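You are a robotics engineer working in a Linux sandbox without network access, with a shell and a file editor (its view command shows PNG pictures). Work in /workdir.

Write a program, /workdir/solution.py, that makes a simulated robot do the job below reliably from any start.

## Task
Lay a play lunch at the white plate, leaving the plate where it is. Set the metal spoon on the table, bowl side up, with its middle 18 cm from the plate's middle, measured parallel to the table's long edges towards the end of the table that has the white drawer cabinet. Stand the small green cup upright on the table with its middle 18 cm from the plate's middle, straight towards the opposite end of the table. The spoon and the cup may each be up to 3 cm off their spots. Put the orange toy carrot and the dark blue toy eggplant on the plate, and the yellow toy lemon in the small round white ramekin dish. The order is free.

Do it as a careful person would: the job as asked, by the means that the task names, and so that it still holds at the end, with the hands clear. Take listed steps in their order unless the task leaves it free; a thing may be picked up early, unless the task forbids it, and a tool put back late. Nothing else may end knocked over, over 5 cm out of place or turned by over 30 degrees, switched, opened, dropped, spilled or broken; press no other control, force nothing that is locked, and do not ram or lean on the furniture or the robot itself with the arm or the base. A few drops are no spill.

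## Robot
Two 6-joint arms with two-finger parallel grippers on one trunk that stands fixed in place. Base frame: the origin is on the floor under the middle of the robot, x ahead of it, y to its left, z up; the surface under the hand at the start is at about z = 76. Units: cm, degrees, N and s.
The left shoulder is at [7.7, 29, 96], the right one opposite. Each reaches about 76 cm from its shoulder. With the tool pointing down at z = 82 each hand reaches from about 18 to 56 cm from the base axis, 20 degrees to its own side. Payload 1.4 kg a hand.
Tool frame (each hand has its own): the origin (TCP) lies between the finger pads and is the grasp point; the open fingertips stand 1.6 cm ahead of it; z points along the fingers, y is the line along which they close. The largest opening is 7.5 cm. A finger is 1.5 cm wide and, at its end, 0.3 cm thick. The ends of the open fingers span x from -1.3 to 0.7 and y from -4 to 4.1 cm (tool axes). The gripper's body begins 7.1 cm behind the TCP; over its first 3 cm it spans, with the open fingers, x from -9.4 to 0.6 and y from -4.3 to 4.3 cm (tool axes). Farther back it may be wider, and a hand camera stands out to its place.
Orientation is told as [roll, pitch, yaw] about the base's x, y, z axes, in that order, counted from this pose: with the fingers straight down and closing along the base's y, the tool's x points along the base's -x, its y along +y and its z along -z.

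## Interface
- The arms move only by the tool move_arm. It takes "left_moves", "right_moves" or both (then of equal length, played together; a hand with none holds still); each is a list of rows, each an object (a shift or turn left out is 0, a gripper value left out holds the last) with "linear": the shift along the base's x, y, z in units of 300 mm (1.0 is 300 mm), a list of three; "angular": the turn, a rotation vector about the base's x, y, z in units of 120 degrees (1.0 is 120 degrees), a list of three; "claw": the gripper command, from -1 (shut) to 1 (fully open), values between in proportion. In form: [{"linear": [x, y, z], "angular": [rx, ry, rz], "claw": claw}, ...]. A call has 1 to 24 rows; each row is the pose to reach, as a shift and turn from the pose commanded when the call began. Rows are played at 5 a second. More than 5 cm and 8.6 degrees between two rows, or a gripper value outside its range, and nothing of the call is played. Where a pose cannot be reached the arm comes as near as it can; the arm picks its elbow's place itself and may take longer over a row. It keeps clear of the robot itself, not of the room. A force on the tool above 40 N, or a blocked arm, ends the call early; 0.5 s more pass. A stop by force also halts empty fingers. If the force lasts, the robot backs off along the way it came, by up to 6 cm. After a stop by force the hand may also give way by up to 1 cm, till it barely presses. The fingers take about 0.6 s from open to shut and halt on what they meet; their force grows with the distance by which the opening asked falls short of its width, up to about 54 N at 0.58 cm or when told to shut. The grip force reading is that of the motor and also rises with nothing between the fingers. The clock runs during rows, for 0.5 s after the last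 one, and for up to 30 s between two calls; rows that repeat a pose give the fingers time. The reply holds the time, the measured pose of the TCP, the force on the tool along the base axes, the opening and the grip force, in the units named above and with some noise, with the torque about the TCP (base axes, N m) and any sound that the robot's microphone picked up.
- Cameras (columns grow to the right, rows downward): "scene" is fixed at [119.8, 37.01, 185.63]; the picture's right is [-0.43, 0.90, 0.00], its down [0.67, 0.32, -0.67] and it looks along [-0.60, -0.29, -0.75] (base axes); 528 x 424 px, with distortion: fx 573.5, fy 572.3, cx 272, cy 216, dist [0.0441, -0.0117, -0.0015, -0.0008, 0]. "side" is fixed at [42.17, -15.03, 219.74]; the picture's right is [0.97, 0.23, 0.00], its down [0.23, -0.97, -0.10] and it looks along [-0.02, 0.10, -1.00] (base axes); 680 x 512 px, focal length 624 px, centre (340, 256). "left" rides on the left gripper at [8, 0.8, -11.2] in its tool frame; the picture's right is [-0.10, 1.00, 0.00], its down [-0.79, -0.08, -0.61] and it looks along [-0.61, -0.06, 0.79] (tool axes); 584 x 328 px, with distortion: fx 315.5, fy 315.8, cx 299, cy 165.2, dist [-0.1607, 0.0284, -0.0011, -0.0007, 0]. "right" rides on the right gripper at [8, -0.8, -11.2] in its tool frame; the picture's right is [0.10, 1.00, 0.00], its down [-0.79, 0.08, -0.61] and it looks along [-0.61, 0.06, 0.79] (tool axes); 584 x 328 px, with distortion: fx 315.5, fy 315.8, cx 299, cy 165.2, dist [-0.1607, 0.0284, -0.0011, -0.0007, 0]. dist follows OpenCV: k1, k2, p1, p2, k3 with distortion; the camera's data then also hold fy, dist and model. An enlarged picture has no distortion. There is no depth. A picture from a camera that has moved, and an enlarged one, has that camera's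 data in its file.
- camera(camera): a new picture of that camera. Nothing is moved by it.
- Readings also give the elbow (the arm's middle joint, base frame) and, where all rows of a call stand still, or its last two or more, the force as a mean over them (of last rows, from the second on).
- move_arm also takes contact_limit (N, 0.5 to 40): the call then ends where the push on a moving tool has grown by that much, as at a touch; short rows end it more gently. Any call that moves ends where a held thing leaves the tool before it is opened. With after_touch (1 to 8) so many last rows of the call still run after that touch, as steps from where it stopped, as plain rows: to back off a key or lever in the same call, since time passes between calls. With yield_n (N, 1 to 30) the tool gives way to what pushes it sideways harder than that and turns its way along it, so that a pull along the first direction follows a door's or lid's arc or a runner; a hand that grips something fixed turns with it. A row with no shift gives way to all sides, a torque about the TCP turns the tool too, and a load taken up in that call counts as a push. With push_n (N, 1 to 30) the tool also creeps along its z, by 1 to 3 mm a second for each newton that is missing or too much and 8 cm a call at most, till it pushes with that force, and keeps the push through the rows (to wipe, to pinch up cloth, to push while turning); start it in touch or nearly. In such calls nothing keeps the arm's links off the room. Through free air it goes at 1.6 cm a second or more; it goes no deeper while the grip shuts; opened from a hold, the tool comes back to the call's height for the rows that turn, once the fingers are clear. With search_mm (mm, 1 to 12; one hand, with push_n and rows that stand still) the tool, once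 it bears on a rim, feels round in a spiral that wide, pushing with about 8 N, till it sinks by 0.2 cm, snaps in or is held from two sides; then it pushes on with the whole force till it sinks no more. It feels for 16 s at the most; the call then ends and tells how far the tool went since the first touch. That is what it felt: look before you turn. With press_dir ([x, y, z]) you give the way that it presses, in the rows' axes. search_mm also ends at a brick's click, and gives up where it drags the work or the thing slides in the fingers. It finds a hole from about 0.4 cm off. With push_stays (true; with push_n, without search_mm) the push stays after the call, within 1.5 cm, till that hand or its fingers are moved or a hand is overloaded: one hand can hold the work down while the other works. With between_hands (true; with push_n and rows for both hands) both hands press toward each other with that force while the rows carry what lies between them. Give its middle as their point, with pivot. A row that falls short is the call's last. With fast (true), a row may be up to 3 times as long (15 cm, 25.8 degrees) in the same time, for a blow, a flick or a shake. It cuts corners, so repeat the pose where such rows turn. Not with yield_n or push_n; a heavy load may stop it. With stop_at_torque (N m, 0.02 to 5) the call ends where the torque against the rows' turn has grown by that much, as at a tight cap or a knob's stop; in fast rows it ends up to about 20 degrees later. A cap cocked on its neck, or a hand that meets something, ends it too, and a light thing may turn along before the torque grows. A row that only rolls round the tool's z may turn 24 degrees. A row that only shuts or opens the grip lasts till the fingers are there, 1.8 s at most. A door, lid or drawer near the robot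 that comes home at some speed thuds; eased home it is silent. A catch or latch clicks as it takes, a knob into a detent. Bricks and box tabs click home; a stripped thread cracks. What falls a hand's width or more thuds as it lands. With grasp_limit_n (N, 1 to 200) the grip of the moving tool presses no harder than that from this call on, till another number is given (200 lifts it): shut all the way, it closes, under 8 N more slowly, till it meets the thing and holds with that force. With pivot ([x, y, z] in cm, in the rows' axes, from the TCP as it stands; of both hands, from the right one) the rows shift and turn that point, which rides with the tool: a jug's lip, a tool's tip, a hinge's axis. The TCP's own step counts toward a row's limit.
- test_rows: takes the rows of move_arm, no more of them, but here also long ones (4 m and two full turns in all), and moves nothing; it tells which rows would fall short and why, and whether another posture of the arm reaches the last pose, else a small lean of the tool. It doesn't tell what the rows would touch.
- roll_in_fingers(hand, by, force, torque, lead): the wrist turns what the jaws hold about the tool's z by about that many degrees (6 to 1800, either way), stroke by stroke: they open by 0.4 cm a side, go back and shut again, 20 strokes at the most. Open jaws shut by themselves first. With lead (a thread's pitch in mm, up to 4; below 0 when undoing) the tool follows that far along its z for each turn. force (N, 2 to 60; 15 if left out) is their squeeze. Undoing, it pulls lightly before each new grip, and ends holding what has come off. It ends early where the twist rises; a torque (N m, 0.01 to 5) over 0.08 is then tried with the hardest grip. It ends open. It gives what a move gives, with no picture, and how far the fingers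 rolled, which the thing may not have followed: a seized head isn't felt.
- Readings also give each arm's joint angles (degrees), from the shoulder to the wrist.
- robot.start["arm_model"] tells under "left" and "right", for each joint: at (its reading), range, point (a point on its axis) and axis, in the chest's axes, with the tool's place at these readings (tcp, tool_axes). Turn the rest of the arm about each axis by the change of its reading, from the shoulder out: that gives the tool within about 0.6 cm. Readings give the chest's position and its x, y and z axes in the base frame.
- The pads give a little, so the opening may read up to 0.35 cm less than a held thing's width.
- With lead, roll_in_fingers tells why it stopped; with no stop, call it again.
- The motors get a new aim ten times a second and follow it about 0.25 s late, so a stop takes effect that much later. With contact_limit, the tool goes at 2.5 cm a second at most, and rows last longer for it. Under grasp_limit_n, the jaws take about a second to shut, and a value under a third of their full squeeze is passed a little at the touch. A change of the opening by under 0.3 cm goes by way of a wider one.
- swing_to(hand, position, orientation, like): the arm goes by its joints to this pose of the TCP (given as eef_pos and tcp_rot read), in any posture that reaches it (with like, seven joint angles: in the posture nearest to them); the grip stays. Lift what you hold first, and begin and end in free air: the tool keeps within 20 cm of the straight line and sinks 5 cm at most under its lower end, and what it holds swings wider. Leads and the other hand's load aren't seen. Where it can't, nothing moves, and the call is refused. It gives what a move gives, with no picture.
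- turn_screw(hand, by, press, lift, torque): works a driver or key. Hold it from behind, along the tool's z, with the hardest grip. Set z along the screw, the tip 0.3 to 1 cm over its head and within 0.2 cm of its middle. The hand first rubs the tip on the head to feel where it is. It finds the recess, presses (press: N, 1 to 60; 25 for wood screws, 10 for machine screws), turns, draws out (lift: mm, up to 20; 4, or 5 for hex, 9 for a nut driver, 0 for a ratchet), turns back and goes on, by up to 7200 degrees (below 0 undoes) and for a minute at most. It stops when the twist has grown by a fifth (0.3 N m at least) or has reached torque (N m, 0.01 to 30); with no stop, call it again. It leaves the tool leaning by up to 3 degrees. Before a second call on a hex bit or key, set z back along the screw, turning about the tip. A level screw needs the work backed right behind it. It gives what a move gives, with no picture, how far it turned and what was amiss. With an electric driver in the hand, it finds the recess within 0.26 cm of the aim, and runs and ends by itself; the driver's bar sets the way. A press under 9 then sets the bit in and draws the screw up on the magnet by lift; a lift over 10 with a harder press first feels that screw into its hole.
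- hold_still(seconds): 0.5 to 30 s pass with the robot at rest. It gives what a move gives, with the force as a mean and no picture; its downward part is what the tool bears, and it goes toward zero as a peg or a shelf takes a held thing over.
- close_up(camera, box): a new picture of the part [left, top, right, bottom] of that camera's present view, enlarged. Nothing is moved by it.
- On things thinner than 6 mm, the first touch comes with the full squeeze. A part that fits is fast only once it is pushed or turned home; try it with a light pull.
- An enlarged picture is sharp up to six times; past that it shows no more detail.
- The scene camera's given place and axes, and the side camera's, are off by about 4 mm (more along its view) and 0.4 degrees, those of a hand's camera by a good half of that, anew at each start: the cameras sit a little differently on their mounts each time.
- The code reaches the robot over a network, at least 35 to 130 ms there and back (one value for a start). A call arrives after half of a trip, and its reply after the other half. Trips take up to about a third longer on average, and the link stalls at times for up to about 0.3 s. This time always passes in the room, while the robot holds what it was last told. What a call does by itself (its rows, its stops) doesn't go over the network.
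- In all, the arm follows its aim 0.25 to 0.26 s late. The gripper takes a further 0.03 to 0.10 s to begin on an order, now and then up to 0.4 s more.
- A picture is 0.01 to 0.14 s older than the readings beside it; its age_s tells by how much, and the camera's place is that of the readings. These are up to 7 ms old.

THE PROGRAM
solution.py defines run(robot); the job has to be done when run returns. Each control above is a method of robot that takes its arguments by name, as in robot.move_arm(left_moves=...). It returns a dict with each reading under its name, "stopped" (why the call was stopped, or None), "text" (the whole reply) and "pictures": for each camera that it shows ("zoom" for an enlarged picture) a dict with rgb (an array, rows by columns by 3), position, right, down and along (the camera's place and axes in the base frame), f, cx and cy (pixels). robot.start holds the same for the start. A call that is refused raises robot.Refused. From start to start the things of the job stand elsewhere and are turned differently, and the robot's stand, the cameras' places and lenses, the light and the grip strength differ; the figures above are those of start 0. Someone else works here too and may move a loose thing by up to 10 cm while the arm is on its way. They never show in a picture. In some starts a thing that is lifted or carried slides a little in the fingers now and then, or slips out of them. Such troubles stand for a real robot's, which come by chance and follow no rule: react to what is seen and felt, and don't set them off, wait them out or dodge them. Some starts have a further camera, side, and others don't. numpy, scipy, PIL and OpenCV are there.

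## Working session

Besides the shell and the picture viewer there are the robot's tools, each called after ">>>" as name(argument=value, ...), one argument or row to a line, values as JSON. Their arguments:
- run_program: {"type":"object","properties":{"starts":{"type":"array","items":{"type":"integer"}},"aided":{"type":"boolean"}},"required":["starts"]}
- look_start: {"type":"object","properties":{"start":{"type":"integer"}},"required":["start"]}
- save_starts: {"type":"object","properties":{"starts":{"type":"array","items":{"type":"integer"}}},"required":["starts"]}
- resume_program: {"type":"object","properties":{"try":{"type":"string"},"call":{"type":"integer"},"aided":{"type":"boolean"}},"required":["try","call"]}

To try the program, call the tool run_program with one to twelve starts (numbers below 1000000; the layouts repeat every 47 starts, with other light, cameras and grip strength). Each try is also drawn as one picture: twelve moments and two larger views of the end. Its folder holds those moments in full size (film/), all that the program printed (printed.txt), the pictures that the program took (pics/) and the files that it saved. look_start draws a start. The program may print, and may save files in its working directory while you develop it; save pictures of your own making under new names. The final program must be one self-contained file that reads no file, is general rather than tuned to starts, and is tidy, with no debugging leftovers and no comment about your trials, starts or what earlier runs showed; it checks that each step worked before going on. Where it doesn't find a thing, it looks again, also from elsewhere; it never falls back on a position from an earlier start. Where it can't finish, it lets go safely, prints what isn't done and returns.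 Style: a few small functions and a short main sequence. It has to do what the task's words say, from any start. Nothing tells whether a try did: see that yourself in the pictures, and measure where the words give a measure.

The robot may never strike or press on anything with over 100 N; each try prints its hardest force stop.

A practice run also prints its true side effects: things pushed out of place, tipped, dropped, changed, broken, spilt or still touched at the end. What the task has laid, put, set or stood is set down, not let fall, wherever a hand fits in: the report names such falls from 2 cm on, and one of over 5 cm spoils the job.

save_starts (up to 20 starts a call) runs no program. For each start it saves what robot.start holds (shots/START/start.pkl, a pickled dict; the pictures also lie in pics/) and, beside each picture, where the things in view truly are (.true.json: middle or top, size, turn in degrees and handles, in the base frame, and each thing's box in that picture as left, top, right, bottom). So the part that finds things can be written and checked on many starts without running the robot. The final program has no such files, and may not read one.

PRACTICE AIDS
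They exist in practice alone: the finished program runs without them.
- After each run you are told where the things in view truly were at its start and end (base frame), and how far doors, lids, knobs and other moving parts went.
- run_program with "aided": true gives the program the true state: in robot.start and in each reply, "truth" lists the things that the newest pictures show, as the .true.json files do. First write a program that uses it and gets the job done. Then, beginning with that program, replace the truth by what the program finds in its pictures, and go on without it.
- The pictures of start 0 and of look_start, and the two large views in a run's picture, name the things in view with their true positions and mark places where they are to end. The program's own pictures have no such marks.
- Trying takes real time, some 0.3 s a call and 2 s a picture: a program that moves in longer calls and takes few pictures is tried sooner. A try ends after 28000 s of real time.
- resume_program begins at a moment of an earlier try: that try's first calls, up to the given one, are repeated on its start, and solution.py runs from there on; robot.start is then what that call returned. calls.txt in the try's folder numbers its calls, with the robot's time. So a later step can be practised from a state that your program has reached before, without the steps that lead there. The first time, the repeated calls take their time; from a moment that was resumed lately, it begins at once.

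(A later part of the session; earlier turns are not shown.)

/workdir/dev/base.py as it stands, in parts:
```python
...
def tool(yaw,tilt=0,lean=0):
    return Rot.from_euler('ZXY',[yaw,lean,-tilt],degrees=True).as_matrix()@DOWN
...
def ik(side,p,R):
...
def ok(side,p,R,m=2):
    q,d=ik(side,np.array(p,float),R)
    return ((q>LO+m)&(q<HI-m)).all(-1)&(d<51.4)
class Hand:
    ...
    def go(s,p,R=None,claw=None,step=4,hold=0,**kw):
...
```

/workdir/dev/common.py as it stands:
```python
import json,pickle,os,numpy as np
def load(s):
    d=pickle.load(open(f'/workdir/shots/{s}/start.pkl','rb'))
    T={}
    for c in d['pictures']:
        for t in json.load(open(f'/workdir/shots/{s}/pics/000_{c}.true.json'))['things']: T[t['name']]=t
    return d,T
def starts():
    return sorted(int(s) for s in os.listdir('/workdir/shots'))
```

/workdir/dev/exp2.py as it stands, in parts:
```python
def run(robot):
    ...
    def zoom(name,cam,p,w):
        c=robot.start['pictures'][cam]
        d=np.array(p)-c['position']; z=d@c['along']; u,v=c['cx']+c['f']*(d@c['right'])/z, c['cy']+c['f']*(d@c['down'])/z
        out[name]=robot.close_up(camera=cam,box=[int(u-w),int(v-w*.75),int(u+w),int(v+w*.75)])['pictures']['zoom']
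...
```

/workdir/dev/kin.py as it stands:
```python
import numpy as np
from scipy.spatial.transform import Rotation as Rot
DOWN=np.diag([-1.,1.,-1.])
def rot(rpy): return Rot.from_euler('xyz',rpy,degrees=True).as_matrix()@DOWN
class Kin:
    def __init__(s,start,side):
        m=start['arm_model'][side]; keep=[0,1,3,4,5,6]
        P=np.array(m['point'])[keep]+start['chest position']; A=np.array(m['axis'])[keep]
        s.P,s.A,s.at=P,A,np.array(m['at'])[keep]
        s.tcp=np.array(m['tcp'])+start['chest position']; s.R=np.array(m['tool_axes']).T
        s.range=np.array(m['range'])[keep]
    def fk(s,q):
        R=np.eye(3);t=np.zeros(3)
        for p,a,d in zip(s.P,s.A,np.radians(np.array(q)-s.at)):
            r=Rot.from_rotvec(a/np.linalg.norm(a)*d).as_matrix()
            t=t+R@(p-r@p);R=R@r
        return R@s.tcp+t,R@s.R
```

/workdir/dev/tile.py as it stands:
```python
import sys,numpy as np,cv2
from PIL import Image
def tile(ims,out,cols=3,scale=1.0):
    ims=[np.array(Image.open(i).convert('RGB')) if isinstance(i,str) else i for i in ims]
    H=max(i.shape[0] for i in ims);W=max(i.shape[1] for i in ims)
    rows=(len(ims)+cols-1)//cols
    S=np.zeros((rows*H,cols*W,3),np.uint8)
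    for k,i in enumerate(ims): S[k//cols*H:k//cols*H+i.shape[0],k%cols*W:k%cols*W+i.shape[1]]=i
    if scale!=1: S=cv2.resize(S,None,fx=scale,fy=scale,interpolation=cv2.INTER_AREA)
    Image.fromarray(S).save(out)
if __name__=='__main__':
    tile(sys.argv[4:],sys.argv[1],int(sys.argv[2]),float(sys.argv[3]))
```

View /workdir/dev/t.png

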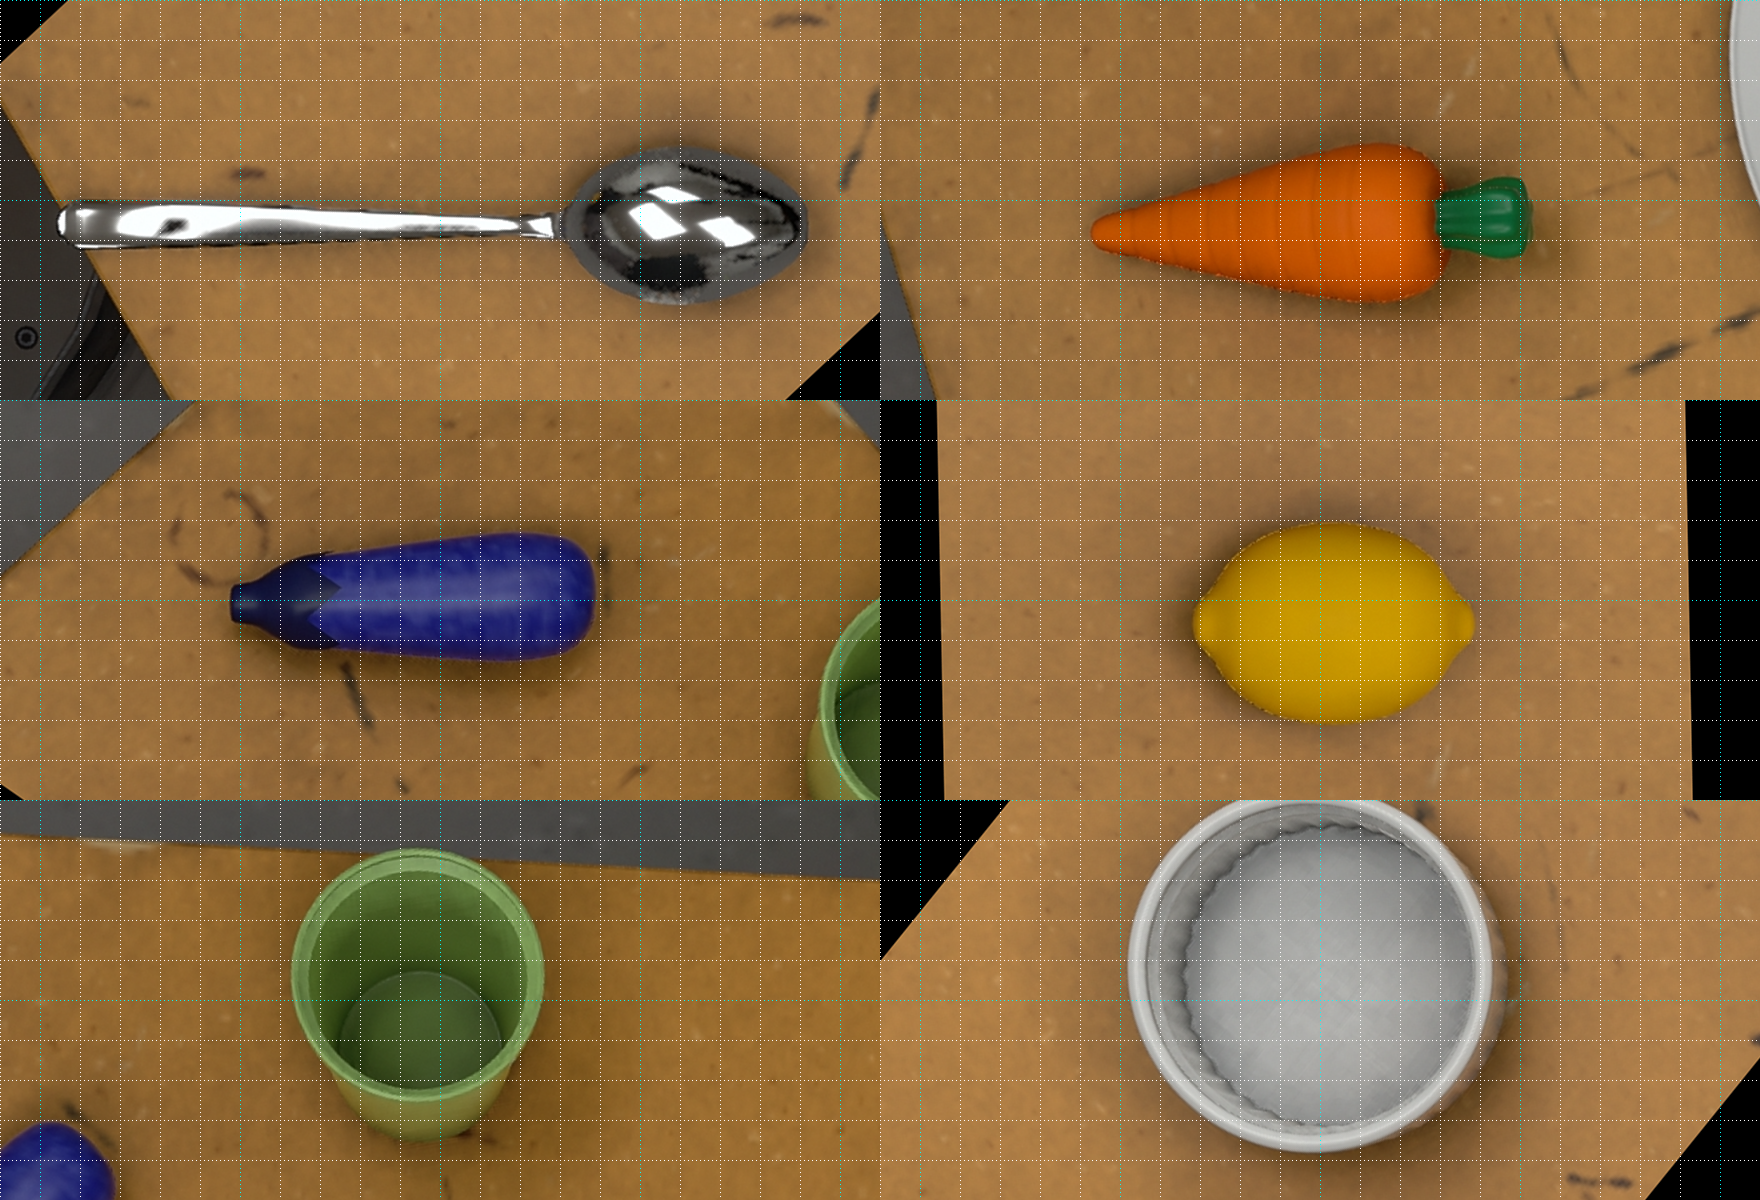

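View /workdir/dev/t2.png

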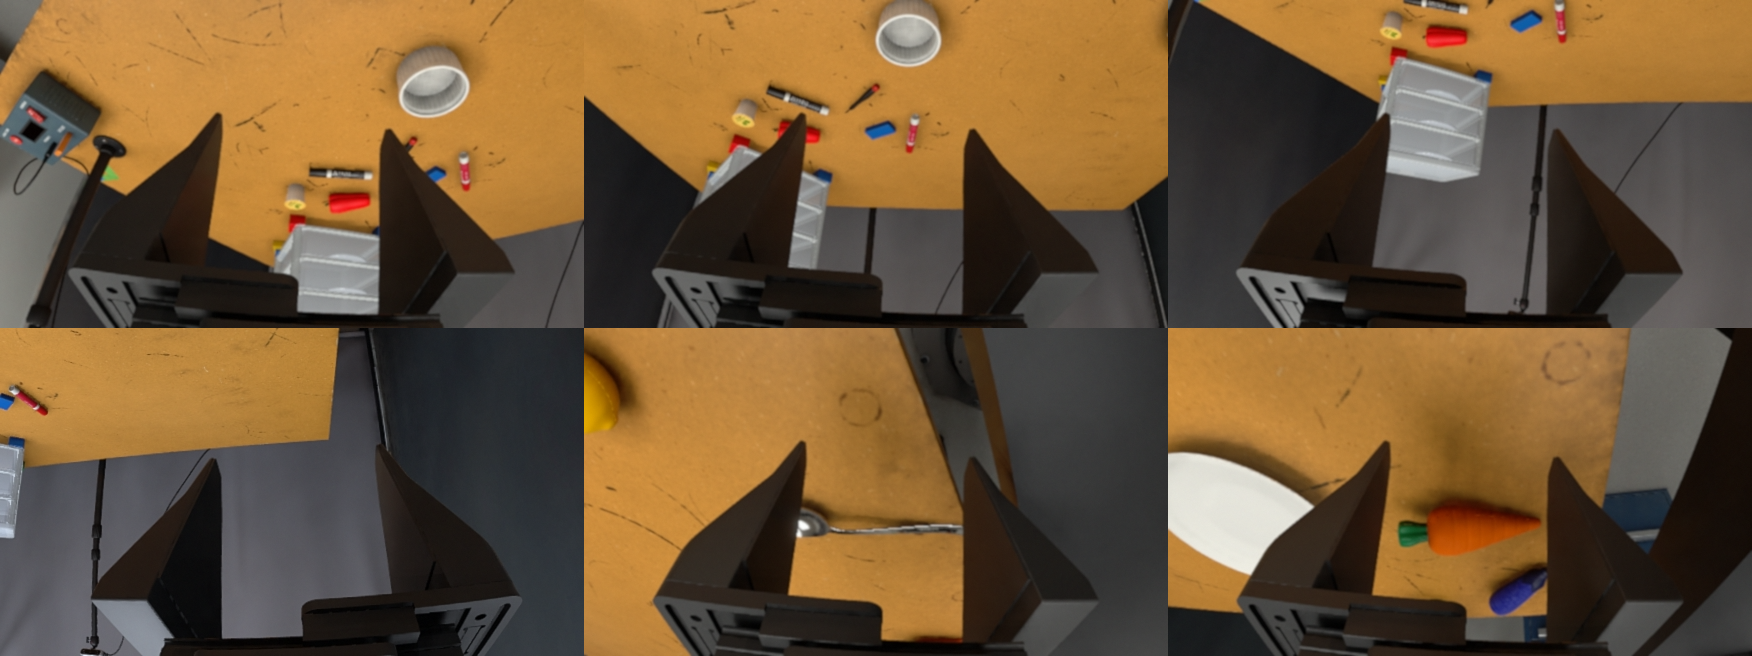

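View /workdir/dev/t3.png

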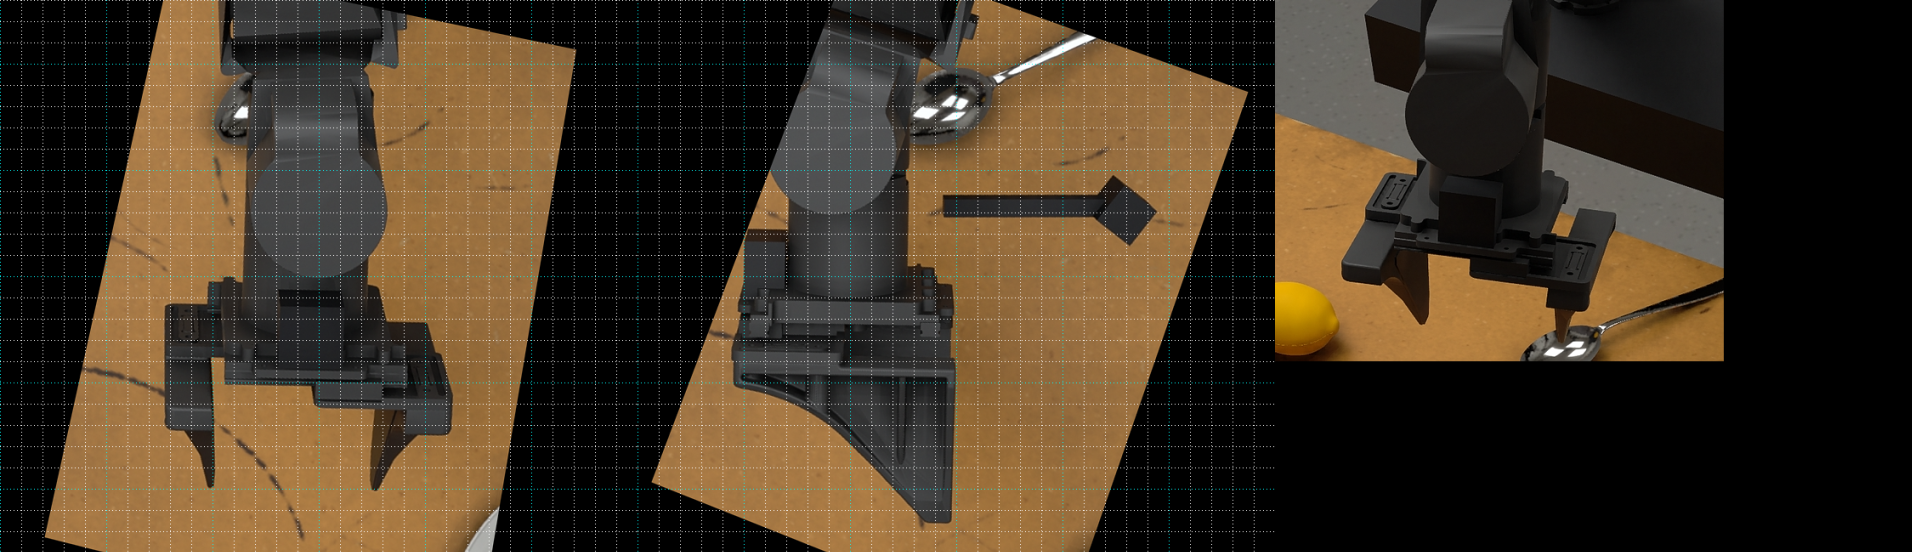

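```bash
cd /workdir/dev; cat > exp3.py <<'E'
def run(robot):
    L,Rr=Hand(robot,'left'),Hand(robot,'right')
    out={};log=[]
    def shot(name,h):
        out[name]=robot.camera(camera=h.side)['pictures'][h.side]; out[name]['q']=h.q; out[name]['p']=h.p; out[name]['R']=h.R
    L.go([25,52,100],tool(40,10))
    a=np.radians(60);u=np.array([np.cos(a),np.sin(a),0]);v=np.array([u[1],-u[0],0]);s=np.array([44.5,-16.4,0])
    Rr.go(s-3*u+[0,0,92],tool(60,50))
    for k in (-5,0,5):
        Rr.go(s-2*u+k*v+[0,0,82.5],tool(60,50),hold=1); shot(f'spoon{k}',Rr)
    Rr.go(s+[0,0,92]); Rr.go([35,-10,92],tool(5,30)); Rr.go([30,2,92],tool(5,45)); Rr.go([30,2,84],tool(5,45),hold=1); shot('carrot',Rr)
    Rr.go([35,-5,92],tool(5,30))
    rng=np.random.default_rng(2)
    for h in (Rr,L):
        sg=1 if h.side=='left' else -1
        h.go([45,10*sg,92],tool(-20*sg,30))
        n=0
        while n<10:
            az=np.radians(rng.uniform(-35,-10) if sg>0 else rng.uniform(5,30));r=rng.uniform(55,70)
            p=np.array([6+r*np.cos(az),30*sg+r*np.sin(az),rng.uniform(87,90)])
            R=tool(np.degrees(az)+rng.uniform(-20,20),rng.uniform(25,45)) if n%2 else tool(np.degrees(az)+90,rng.uniform(0,10),-rng.uniform(20,50))
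            rv=Rot.from_matrix(R@h.cR.T).as_rotvec()
            if ik(h.side,p,R)[1]<47 or not all(ok(h.side,h.cp+(p-h.cp)*t,Rot.from_rotvec(rv*t).as_matrix()@h.cR) for t in np.linspace(0.05,1,20)): continue
            n+=1
            h.go(p+[0,0,1],R); h.go(p,R,hold=1)
            r=robot.camera(camera=h.side)
            log.append(dict(side=h.side,cp=p,cR=R,p=h.p,R=h.R,q=h.q,f=h.f,pic=r['pictures'][h.side]))
        h.go([45,15*sg,96],tool(0,25)); h.go([30,40*sg,98],tool(0,10))
    tests=[]
    while len(tests)<150:
        az=np.radians(rng.uniform(-70,70));r=rng.uniform(14,36)
        p=np.array([6+r*np.cos(az),30+r*np.sin(az),rng.uniform(77.5,88)])
        R=tool(np.degrees(az)+rng.uniform(-110,110),rng.choice([0,10,25,40,55]))
        if not ok('left',p,R): continue
        far=p+[0,0,8]+14*np.array([np.cos(az),np.sin(az),0])
        rows=[dict(linear=list((a-L.cp)/30),angular=list(Rot.from_matrix(R@L.cR.T).as_rotvec(degrees=True)/120)) for a in (far,p)]
        t=robot.test_rows(left_moves=rows)['text']
        tests.append((p,R,t))
    pickle.dump((out,log,tests),open('log.pkl','wb'))
E
cat base.py exp3.py > ../solution.py
```

```text
(no output)
```

>>> run_program(
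  starts=[13],
)

```text
start 13: the program ran to its end; ended at 137 s after 230 calls; force stops 0; side effects: none; picture: runs/006_start13/film.png
truly, at the start (base frame, cm): spoon middle [44.5, -16.4, 76.9], turned -30.0 degrees; work table top [85.0, -20.0, 76.0], turned -90.0 degrees; small play cup middle [50.8, 37.6, 79.0], turned -163.0 degrees; toy carrot middle [33.5, 2.0, 78.0], turned -85.0 degrees; side plate middle [60.1, 13.9, 77.0], turned -90.0 degrees; toy eggplant middle [34.0, 26.8, 77.6], turned 89.0 degrees; toy lemon middle [28.5, -32.2, 78.5], turned -106.0 degrees; ramekin middle [44.8, -37.3, 78.3], turned -167.0 degrees
truly, at the end (base frame, cm): spoon middle [44.5, -16.4, 76.9], turned -30.0 degrees; work table top [85.0, -20.0, 76.0], turned -90.0 degrees; small play cup middle [50.8, 37.6, 79.0], turned -163.0 degrees; toy carrot middle [33.5, 2.0, 78.0], turned -85.0 degrees; side plate middle [60.1, 13.9, 77.0], turned -90.0 degrees; toy eggplant middle [34.0, 26.8, 77.6], turned 89.0 degrees; toy lemon middle [28.5, -32.2, 78.5], turned -106.0 degrees; ramekin middle [44.8, -37.3, 78.3], turned -167.0 degrees
STOP None ["right hand out of reach, approached as far as the arm can: row 2 (row 2: the arm would meet the robot's body; short by 0.9 cm and 0.0 degrees)"]
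```

```bash
cd /workdir/dev; python3 - <<'E'
import pickle,numpy as np,cv2,re,collections
from tile import tile
from base import *
out,log,tests=pickle.load(open('../runs/006_start13/log.pkl','rb'))
tile([out[k]['rgb'] for k in out],'t.png',2,1.4)
C=collections.Counter(re.sub(r'[\d.]+','#',t[2]) for t in tests)
for k,v in C.items(): print(v,k)
pts={'cam':(8.75,.8,-12.2),'b1':(.6,6.5,-7),'b2':(.6,-6.5,-7),'b3':(-9.4,6.5,-7),'b4':(-9.4,-6.5,-7),'wr':(-4.4,0,-16.6)}
rows=[]
for p,R,t in tests:
    P={k:p+R@v for k,v in pts.items()}
    m=re.search(r'row 2: ([^;]*); short by ([\d.]+)',t)
    bx=min(P[k][0] for k in P if k!='cam'); kb=min((k for k in P if k!='cam'),key=lambda k:P[k][0])
    rows.append((min(bx,P['cam'][0]),f"cam {P['cam'].round(1)} {kb} {P[kb].round(1)} q4 {ik('left',p,R)[0][2].round()} {m.groups() if m else ('R1' if 'row 1' in t else 'ok')}"))
rows.sort()
for r in rows:
    if 11<r[0]<19.5 or (r[0]>=19.5 and 'ok' not in r[1]) or (r[0]<=11 and 'ok' in r[1]): print(r[1])
from common import load
d,T=load(0);c=d['pictures']['side']
for z in (88,90,92):
  print(z,[ (c['position']+(r:=c['along']+(u-c['cx'])/c['f']*c['right']+(v-c['cy'])/c['f']*c['down'])*(z-c['position'][2])/r[2]).round(1)[:2] for u,v in ((180,15),(77,395),(187,421))])
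E
```

```text
19 left hand would fall short: row # (row #: the arm would meet the robot's body; short by # cm and # degrees; no clear posture reaches the last pose from here)
105 every row is in reach
9 left hand would fall short: row # (row #: the arm would meet the robot's body; short by # cm and # degrees; no clear posture reaches the last pose from here; it does with the tool turned by [-#, #, -#] degrees about the base axes)
7 left hand would fall short: row # (row #: joint # at its end (# is at the shoulder); short by # cm and # degrees; another posture of the arm reaches the last pose)
3 left hand would fall short: row # (row #: the arm would meet the robot's body; short by # cm and # degrees; no clear posture reaches the last pose from here; it does with the tool turned by [-#, #, #] degrees about the base axes)
1 left hand would fall short: row # (row #: the arm would meet the robot's body; short by # cm and # degrees; no clear posture reaches the last pose from here; it does with the tool turned by [-#, -#, #] degrees about the base axes)
3 left hand would fall short: row # (row #: the arm would meet the robot's body; short by # cm and # degrees; no clear posture reaches the last pose from here; it does with the tool turned by [#, #, #] degrees about the base axes)
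1 left hand would fall short: row # (row #: the arm would meet the robot's body; short by # cm and # degrees; no clear posture reaches the last pose from here; it does with the tool turned by [-#, -#, -#] degrees about the base axes)
1 left hand would fall short: row #, # (row #: the arm would meet the robot's body; short by # cm and # degrees; no clear posture reaches the last pose from here)
1 left hand would fall short: row # (row #: the arm would meet the robot's body; short by # cm and # degrees; no clear posture reaches the last pose from here; it does with the tool turned by [#, #, -#] degrees about the base axes)
cam [ 3.8 46.  86.9] wr [  7.9  46.2 100.2] q4 159.0 ok
cam [ 4.7 60.  89.6] wr [ 12.   59.7 101.4] q4 124.0 ok
cam [21.9 40.1 93.9] b3 [ 5.5 50.8 96.8] q4 141.0 ok
cam [ 5.9 60.6 87.1] b1 [13.7 68.6 85.8] q4 120.0 ok
cam [26.3 45.2 94.2] b3 [ 6.9 47.9 92.2] q4 137.0 ok
cam [26.  49.6 90.4] b3 [ 7.  48.3 85.2] q4 140.0 ok
cam [ 7.4 51.6 85.8] b1 [12.4 61.5 87. ] q4 145.0 ok
cam [ 9.3 12.6 98.3] b1 [11.9 22.8 94.6] q4 145.0 ok
cam [ 9.3 22.8 95.2] b1 [18.8 28.6 94. ] q4 151.0 ok
cam [ 9.4 64.8 84.6] wr [16.2 62.  96.4] q4 116.0 ok
cam [27.8 44.7 89.8] b3 [ 9.5 50.1 84.6] q4 138.0 ok
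cam [ 9.6 53.3 96. ] b1 [17.1 60.7 92.3] q4 122.0 ok
cam [ 9.7 48.7 91.6] b1 [15.6 56.7 86.4] q4 132.0 ok
cam [24.4 48.9 97.2] b3 [10.2 61.5 92. ] q4 113.0 ok
cam [10.3 40.3 89.7] b2 [14.3 29.  91. ] q4 162.0 ok
cam [10.6 51.3 98.8] b2 [18.2 43.5 93.6] q4 127.0 ok
cam [10.7  8.  95. ] b2 [13.2 -3.8 93.8] q4 121.0 ok
cam [11.  57.  93.4] b2 [14.7 45.5 92.1] q4 132.0 ok
cam [21.1 33.5 87. ] b3 [11.1 45.6 98.8] q4 155.0 ok
cam [12.7 26.7 92.4] b2 [11.1 15.3 88.7] q4 152.0 ("the arm would meet the robot's body", '5.6')
cam [17.5 27.  92.9] b2 [11.2 16.8 91.6] q4 152.0 ("the arm would meet the robot's body", '4.1')
cam [20.6 28.4 81. ] b4 [11.3 14.9 92.9] q4 169.0 ("the arm would meet the robot's body", '6.6')
cam [24.8 30.9 89.8] b3 [11.5 43.1 97.5] q4 146.0 ("the arm would meet the robot's body", '1.7')
cam [11.5 47.8 92.6] b1 [16.3 57.2 88.9] q4 130.0 ok
cam [12.5 41.4 90.9] b1 [11.6 52.5 92.2] q4 152.0 ok
cam [11.6 27.3 93. ] b1 [17.8 36.7 91.8] q4 156.0 ("the arm would meet the robot's body", '2.8')
cam [20.8 25.5 81.7] b3 [11.9 41.4 89.4] q4 164.0 ("the arm would meet the robot's body", '4.5')
cam [30.  19.5 96.5] b4 [12.  10.5 94.5] q4 132.0 ok
cam [12.4 13.9 82.4] b2 [12.   1.8 83.6] q4 152.0 ("the arm would meet the robot's body", '10.0')
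cam [12.1 39.7 86.5] wr [16.1 40.  99.8] q4 170.0 ("the arm would meet the robot's body", '1.5')
cam [15.3 45.7 99.6] b1 [12.2 55.2 94.4] q4 114.0 ok
cam [12.4 16.8 87.3] b1 [15.9 26.9 91. ] q4 154.0 ok
cam [12.6 49.7 85.9] b1 [12.6 60.9 87.1] q4 143.0 ok
cam [32.1 59.  89.2] b3 [12.7 57.4 92.2] q4 105.0 R1
cam [28.3  7.9 89.9] b4 [12.8 -5.  88. ] q4 111.0 ("the arm would meet the robot's body", '2.8')
cam [13. 27. 91.] wr [ 19.7  24.2 102.8] q4 160.0 ok
cam [13.  26.8 91.2] b1 [21.1 32.6 86. ] q4 149.0 ok
cam [22.2 26.2 92.2] b4 [13.3  8.8 87. ] q4 145.0 ("the arm would meet the robot's body", '3.0')
cam [23.8 33.8 95.4] b4 [13.4 17.3 90.2] q4 151.0 ("the arm would meet the robot's body", '0.4')
cam [13.6 -2.1 95.1] b1 [15.7  8.9 93.8] q4 116.0 R1
cam [15.9 34.1 95. ] b1 [13.9 44.5 91.3] q4 143.0 ok
cam [16.2 47.3 91. ] b1 [14.  58.2 92.3] q4 138.0 ok
cam [19.9 28.1 83.1] b2 [14.1 17.6 84.3] q4 166.0 ("the arm would meet the robot's body", '3.4')
cam [18.6 35.7 83.8] b2 [14.1 25.1 87.5] q4 166.0 ("the arm would meet the robot's body", '0.6')
cam [18.  27.6 96. ] b2 [14.3 16.7 92.3] q4 142.0 ok
cam [14.4 42.3 85.6] b1 [15.5 53.3 84.3] q4 147.0 ("the arm would meet the robot's body", '2.7')
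cam [20.9 14.  87.1] b2 [14.6  3.8 88.3] q4 141.0 ("the arm would meet the robot's body", '0.9')
cam [15.  46.3 89. ] b1 [22.6 53.7 85.2] q4 134.0 ok
cam [15.5 39.  93.5] b1 [20.6 47.6 88.3] q4 135.0 ok
cam [16.  27.2 97.6] b2 [19.2 16.1 93.9] q4 137.0 ok
cam [17.7 13.4 88. ] b2 [16.2  1.4 86.7] q4 132.0 ok
cam [16.2 25.1 87. ] b1 [20.6 35.3 88.2] q4 163.0 ok
cam [16.4 31.  97.7] b1 [18.3 41.4 94. ] q4 138.0 ok
cam [16.5 39.6 84.9] b1 [20.5 50.  86.1] q4 158.0 ("the arm would meet the robot's body", '2.3')
cam [16.6 27.7 98.8] b2 [22.9 18.7 93.6] q4 132.0 ok
cam [23.1 23.4 92.7] b3 [16.9 42.  90.7] q4 150.0 ok
cam [17.1 20.5 92.4] b1 [25.  26.5 87.2] q4 134.0 ok
cam [20.7 47.3 99.9] b1 [17.2 56.6 94.7] q4 103.0 R1
cam [18.5 14.2 83.3] b1 [17.4 24.7 87. ] q4 145.0 ok
cam [17.4 13.4 80.2] b1 [19.3 23.8 83.9] q4 150.0 ("the arm would meet the robot's body", '0.7')
cam [17.4 49.7 90.3] b2 [19.1 37.8 91.6] q4 140.0 ok
cam [17.4 41.8 98.9] b1 [19.9 51.4 93.7] q4 119.0 ok
cam [37.8  8.7 97.6] b4 [17.7  8.5 95.7] q4 110.0 R1
cam [22.3 32.3 81.2] b1 [17.7 41.8 84.8] q4 163.0 ok
cam [17.9 37.2 98.4] b2 [18.4 25.7 94.6] q4 140.0 ok
cam [33.1 12.2 92.5] b4 [17.9 -1.  90.5] q4 111.0 ok
cam [18.8 25.3 84.8] b1 [18.  35.9 88.5] q4 164.0 ok
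cam [27.3 39.  83.3] b3 [18.  51.7 95.2] q4 145.0 ok
cam [18.  16.3 92.1] b2 [25.2  8.1 86.9] q4 126.0 ok
cam [22.9 41.6 99.7] b2 [18.2 31.7 94.5] q4 139.0 ok
cam [18.4 12.5 85.6] b1 [23.1 22.6 86.8] q4 145.0 ok
cam [31.7 36.8 95.2] b3 [18.4 51.1 98.1] q4 124.0 ok
cam [ 18.5  49.2 100.1] b2 [25.6 40.9 94.9] q4 116.0 ok
cam [23.1 37.1 98.6] b1 [18.5 46.  93.4] q4 123.0 ok
cam [33.9 20.2 89.6] b4 [19.1  6.7 92.6] q4 127.0 ok
cam [21.  26.3 78.9] b1 [19.2 36.8 82.6] q4 167.0 ok
cam [24.4 35.  92.8] b2 [19.3 24.7 89. ] q4 144.0 ok
cam [19.3 54.7 87.2] b2 [19.9 42.6 85.9] q4 137.0 ok
cam [20.6 13.4 98.8] b2 [27.4  4.8 93.6] q4 109.0 R1
cam [40.4 15.3 89.9] b3 [30.5 32.1 92.9] q4 111.0 R1
cam [41.7 20.2 95.6] b3 [34.4 38.4 93.6] q4 105.0 R1
88 [array([-7.3, 41.8]), array([ -7.4, -42.8]), array([ 16.2, -42.8])]
90 [array([-6.5, 40.9]), array([ -6.6, -42.4]), array([ 16.5, -42.4])]
92 [array([-5.8, 40.1]), array([ -5.9, -42. ]), array([ 16.9, -41.9])]
```

View /workdir/dev/t.png

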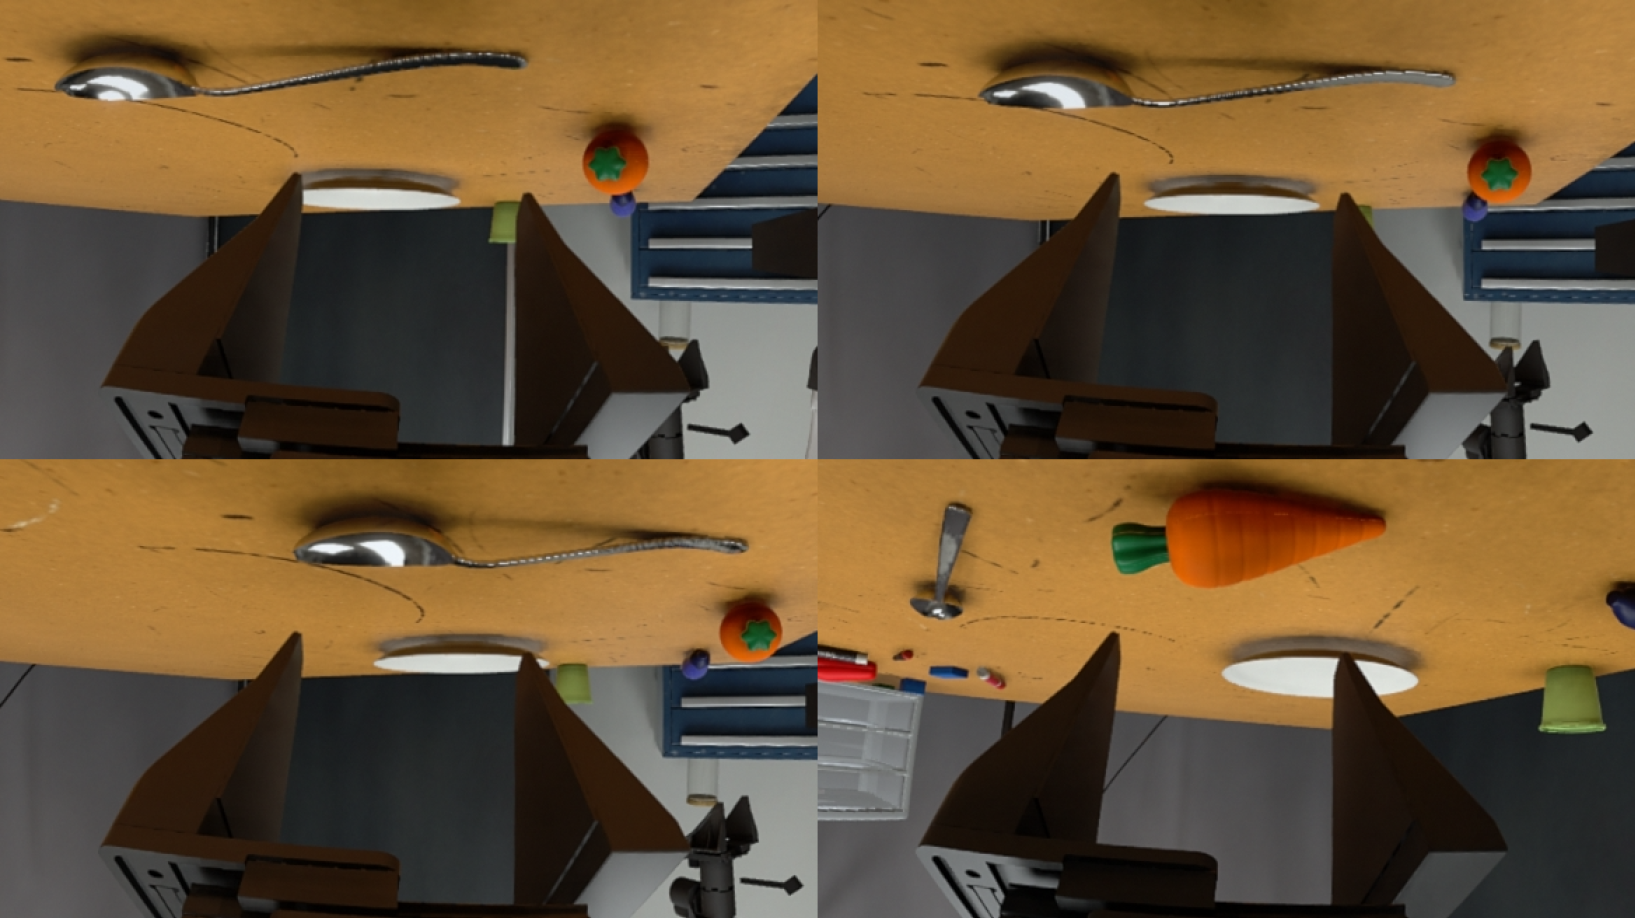

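```bash
cd /workdir/dev; cat > seg.py <<'E'
import numpy as np, cv2
def colours(rgb):
    img = cv2.GaussianBlur(rgb.astype(np.float32), (0, 0), 0.7)
    hue, sat, val = cv2.split(cv2.cvtColor(img, cv2.COLOR_RGB2HSV))
    woody = (hue > 24) & (hue < 42) & (sat > 0.4) & (sat < 0.85) & (val > 0.45 * np.percentile(val, 90))
    wood = np.median(img[woody], 0) if woody.sum() > 300 else np.array([1, .7, .35]) * np.percentile(val, 90)
    floor = 0.03 * wood[1]
    r, g, b = cv2.split(np.log((img + floor) / (wood + floor)))
    red, blue = r - g, b - g
    grey = (red < -0.16) & (red > -0.62) & (blue > 0.27) & (blue < 0.98)
    m = dict(table=(abs(red) < 0.16) & (abs(blue) < 0.6) & (g > -1.0),
             lemon=(blue < -0.65) & (red < 0.1) & (red > -0.4) & (g > -0.35 + 1.5*np.minimum(0, -red-.05)*-1*0),
             carrot=(red > 0.22) & (red < 1.1) & (blue < -0.2) & (r > -0.8),
             leaf=(red < -0.85) & (blue > -0.1) & (blue < 0.75),
             cup=(red < -0.2 + 0.03 * blue) & (red > -1.15) & (blue < 0.27) & (g < 0.12) & (blue < -0.75*red-0.1),
             eggplant=(blue > 0.98) & (red > -0.75),
             grey=grey, white=grey & (g > 0.1))
    return m
COL=dict(table=(150,110,60),grey=(110,110,110),white=(255,255,255),cup=(0,200,0),leaf=(0,255,255),lemon=(255,255,0),carrot=(255,60,0),eggplant=(60,60,255))
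def show(rgb):
    m=colours(rgb);o=np.zeros_like(rgb)
    for k,c in COL.items(): o[m[k]]=c
    return o
if __name__=='__main__':
    import pickle
    from tile import tile
    from common import load
    ims=[]
    for r,k in (('004_start0',4),('004_start6',31),('004_start6',37),('004_start13',9),('004_start13',40)):
        ims.append(pickle.load(open(f'../runs/{r}/log.pkl','rb'))[1][k]['pic']['rgb'])
    ims+=[load(s)[0]['pictures'][c]['rgb'] for s,c in ((0,'left'),(2,'scene'),(8,'scene'),(11,'scene'))]
    tile([show(i) for i in ims],'t.png',3,1)
E
python3 seg.py
```

```text
(no output)
```

View /workdir/dev/t.png

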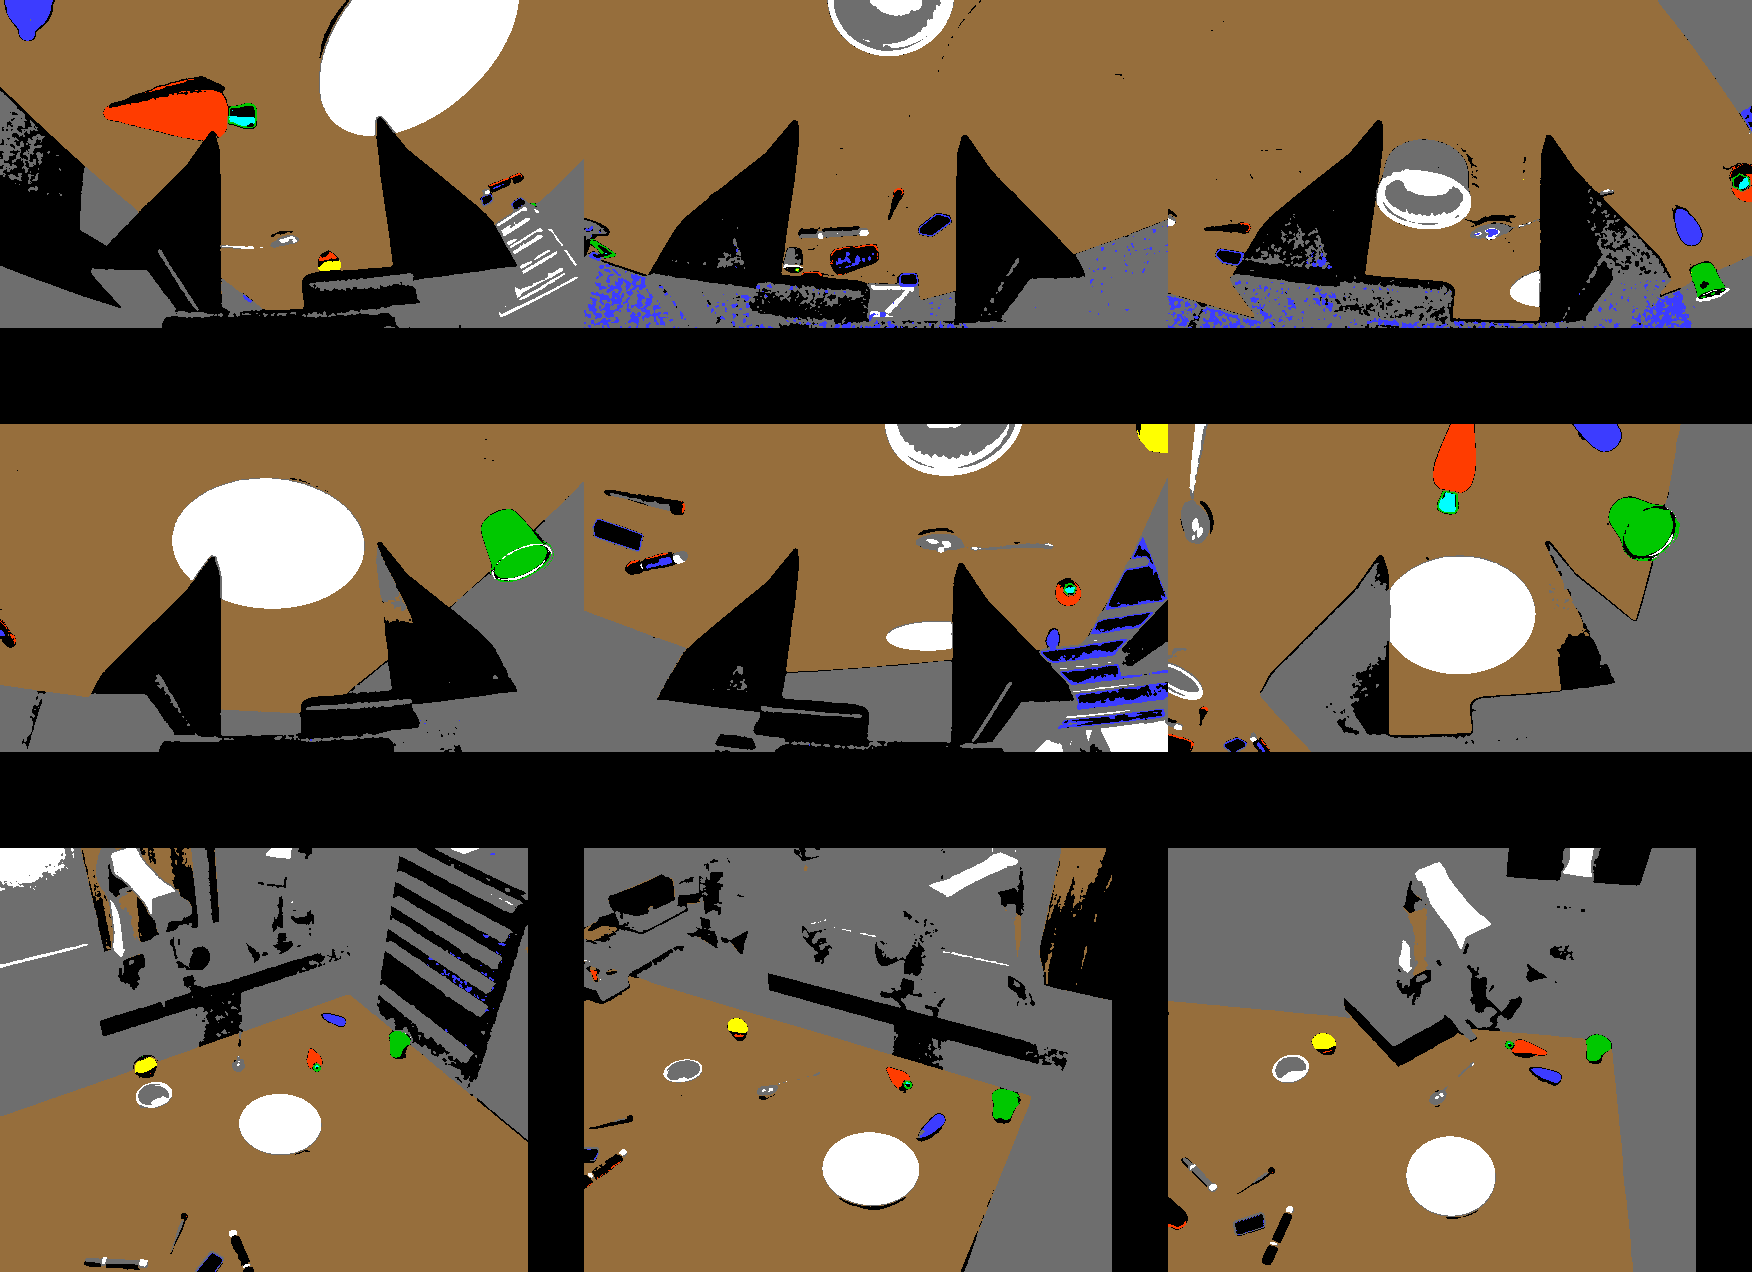

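```bash
cd /workdir/dev; python3 - <<'E'
import pickle,os
pics,log,truth=pickle.load(open('../runs/004_start13/log.pkl','rb'))
out,log2,tests=pickle.load(open('../runs/006_start13/log.pkl','rb'))
os.makedirs('../runs/far_start13',exist_ok=True)
pickle.dump((pics,log2,truth),open('../runs/far_start13/log.pkl','wb'))
E
python3 reg2.py far_start13 >/dev/null; python3 - <<'E'
import pickle,numpy as np
from scipy.spatial.transform import Rotation as Rot
from scipy.optimize import least_squares
from common import load
from kin import Kin
np.set_printoptions(precision=2,suppress=True,linewidth=160)
near=pickle.load(open('reg_004_start13.pkl','rb'))[1];far=pickle.load(open('reg_far_start13.pkl','rb'))[1]
d,T=load(13)
for side,x in (('left',[-0.41,-0.02,0.6,1.09,-0.57,0.52,1.22,0.17]),('right',[-0.29,-0.2,0.86,1.7,-1.45,2.05,1.43,-0.23])):
    k=Kin(d,side);x=np.array(x)
    for l in far:
        if l['side']!=side or l['ncc']<.55: continue
        p0,R0=k.fk(l['q']);p,R=k.fk(l['q']+x[:6])
        print(side[0],'%.2f'%l['ncc'],l['q'].round(),'left over',l['dp']-(p-p0+[x[6],x[7],0]),l['x'][3:]-Rot.from_matrix(R@R0.T).as_rotvec(degrees=True),'track',l['p']-l['cp'],l['f'])
E
```

```text
l 0.80 [32. 50. 58. 41. 97. 88.] left over [-0.1   0.14 -0.12] [-0.11  0.26 -0.25] track [ 0.35 -0.01  1.13] [-1.1  1.4  1.5]
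l 0.77 [ 32.  61.  36.  50.  81. -14.] left over [-0.04  0.12 -0.26] [0.62 0.09 0.19] track [-0.01  0.23 -0.45] [ 4.9 -3.4  0.2]
l 0.92 [24. 65. 29. 55. 90. -1.] left over [-0.11  0.25 -0.09] [ 0.24  0.52 -0.  ] track [-0.02  0.08 -0.83] [ 6.9 -2.7  0.6]
l 0.59 [ 7. 58. 57. 14. 90. 87.] left over [-0.99 -3.25  0.48] [ 4.07  0.66 -1.29] track [ 0.12 -0.12  1.1 ] [ 1.  -0.5  1.9]
l 0.85 [12. 65. 34. 54. 91.  3.] left over [-0.14  0.16 -0.05] [-0.2   0.61  0.01] track [-0.4   0.08 -1.34] [ 9.4 -1.9 -0.3]
l 0.91 [ 31.  66.  34.  45. 101.  15.] left over [-0.06  0.29 -0.22] [ 0.19  0.67 -0.18] track [-0.01  0.23 -1.05] [ 8.5 -3.7  0.2]
l 0.82 [29. 49. 62. 42. 92. 86.] left over [-0.25 -0.09 -0.17] [-0.03  0.23 -0.4 ] track [-0.15 -0.11 -0.53] [ 3.3 -3.3  0.9]
l 0.75 [ 30.  58.  44.  38.  81. -11.] left over [-0.09  0.12 -0.17] [0.6  0.14 0.2 ] track [-0.    0.37 -0.36] [-3.4  2.5 -0.3]
r 0.70 [ 16.  61.  40.  49.  84. -88.] left over [-0.18  0.01  0.03] [-2.92 -0.11  0.3 ] track [-0.37 -0.23 -0.86] [4.3 2.5 0.1]
r 0.81 [14. 55. 46. 55. 98. 14.] left over [-0.35  0.14 -0.21] [-0.03  0.26  0.3 ] track [-0.39  0.03 -1.14] [9.  2.7 0.7]
r 0.81 [ 34.  54.  56.  36.  93. -86.] left over [ 0.27 -0.87 -0.2 ] [-0.8   0.04 -0.1 ] track [ 0.07 -0.19  0.85] [-0.6 -0.5  1.8]
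r 0.90 [ 8. 55. 48. 43. 94.  4.] left over [-0.34  0.05 -0.14] [-0.02  0.28  0.24] track [-0.18 -0.21  0.27] [ 0.5 -0.5  0.8]
r 0.59 [ 13.  64.  37.  38.  76. -16.] left over [ 0.62  0.86 -1.77] [ 0.9  -1.47  1.59] track [-0.42 -0.17 -1.69] [9.7 2.3 0.5]
r 0.65 [ 24.  56.  56.  35.  86. -87.] left over [-0.41 -0.07 -0.19] [-4.35 -2.53 -0.47] track [-0.24 -0.25 -1.1 ] [ 5.8  2.5 -0.1]
r 0.79 [14. 56. 45. 49. 98. 12.] left over [-0.39  0.11 -0.17] [-0.1   0.03  0.27] track [-0.2  -0.05  0.36] [0.6 0.8 1.2]
```

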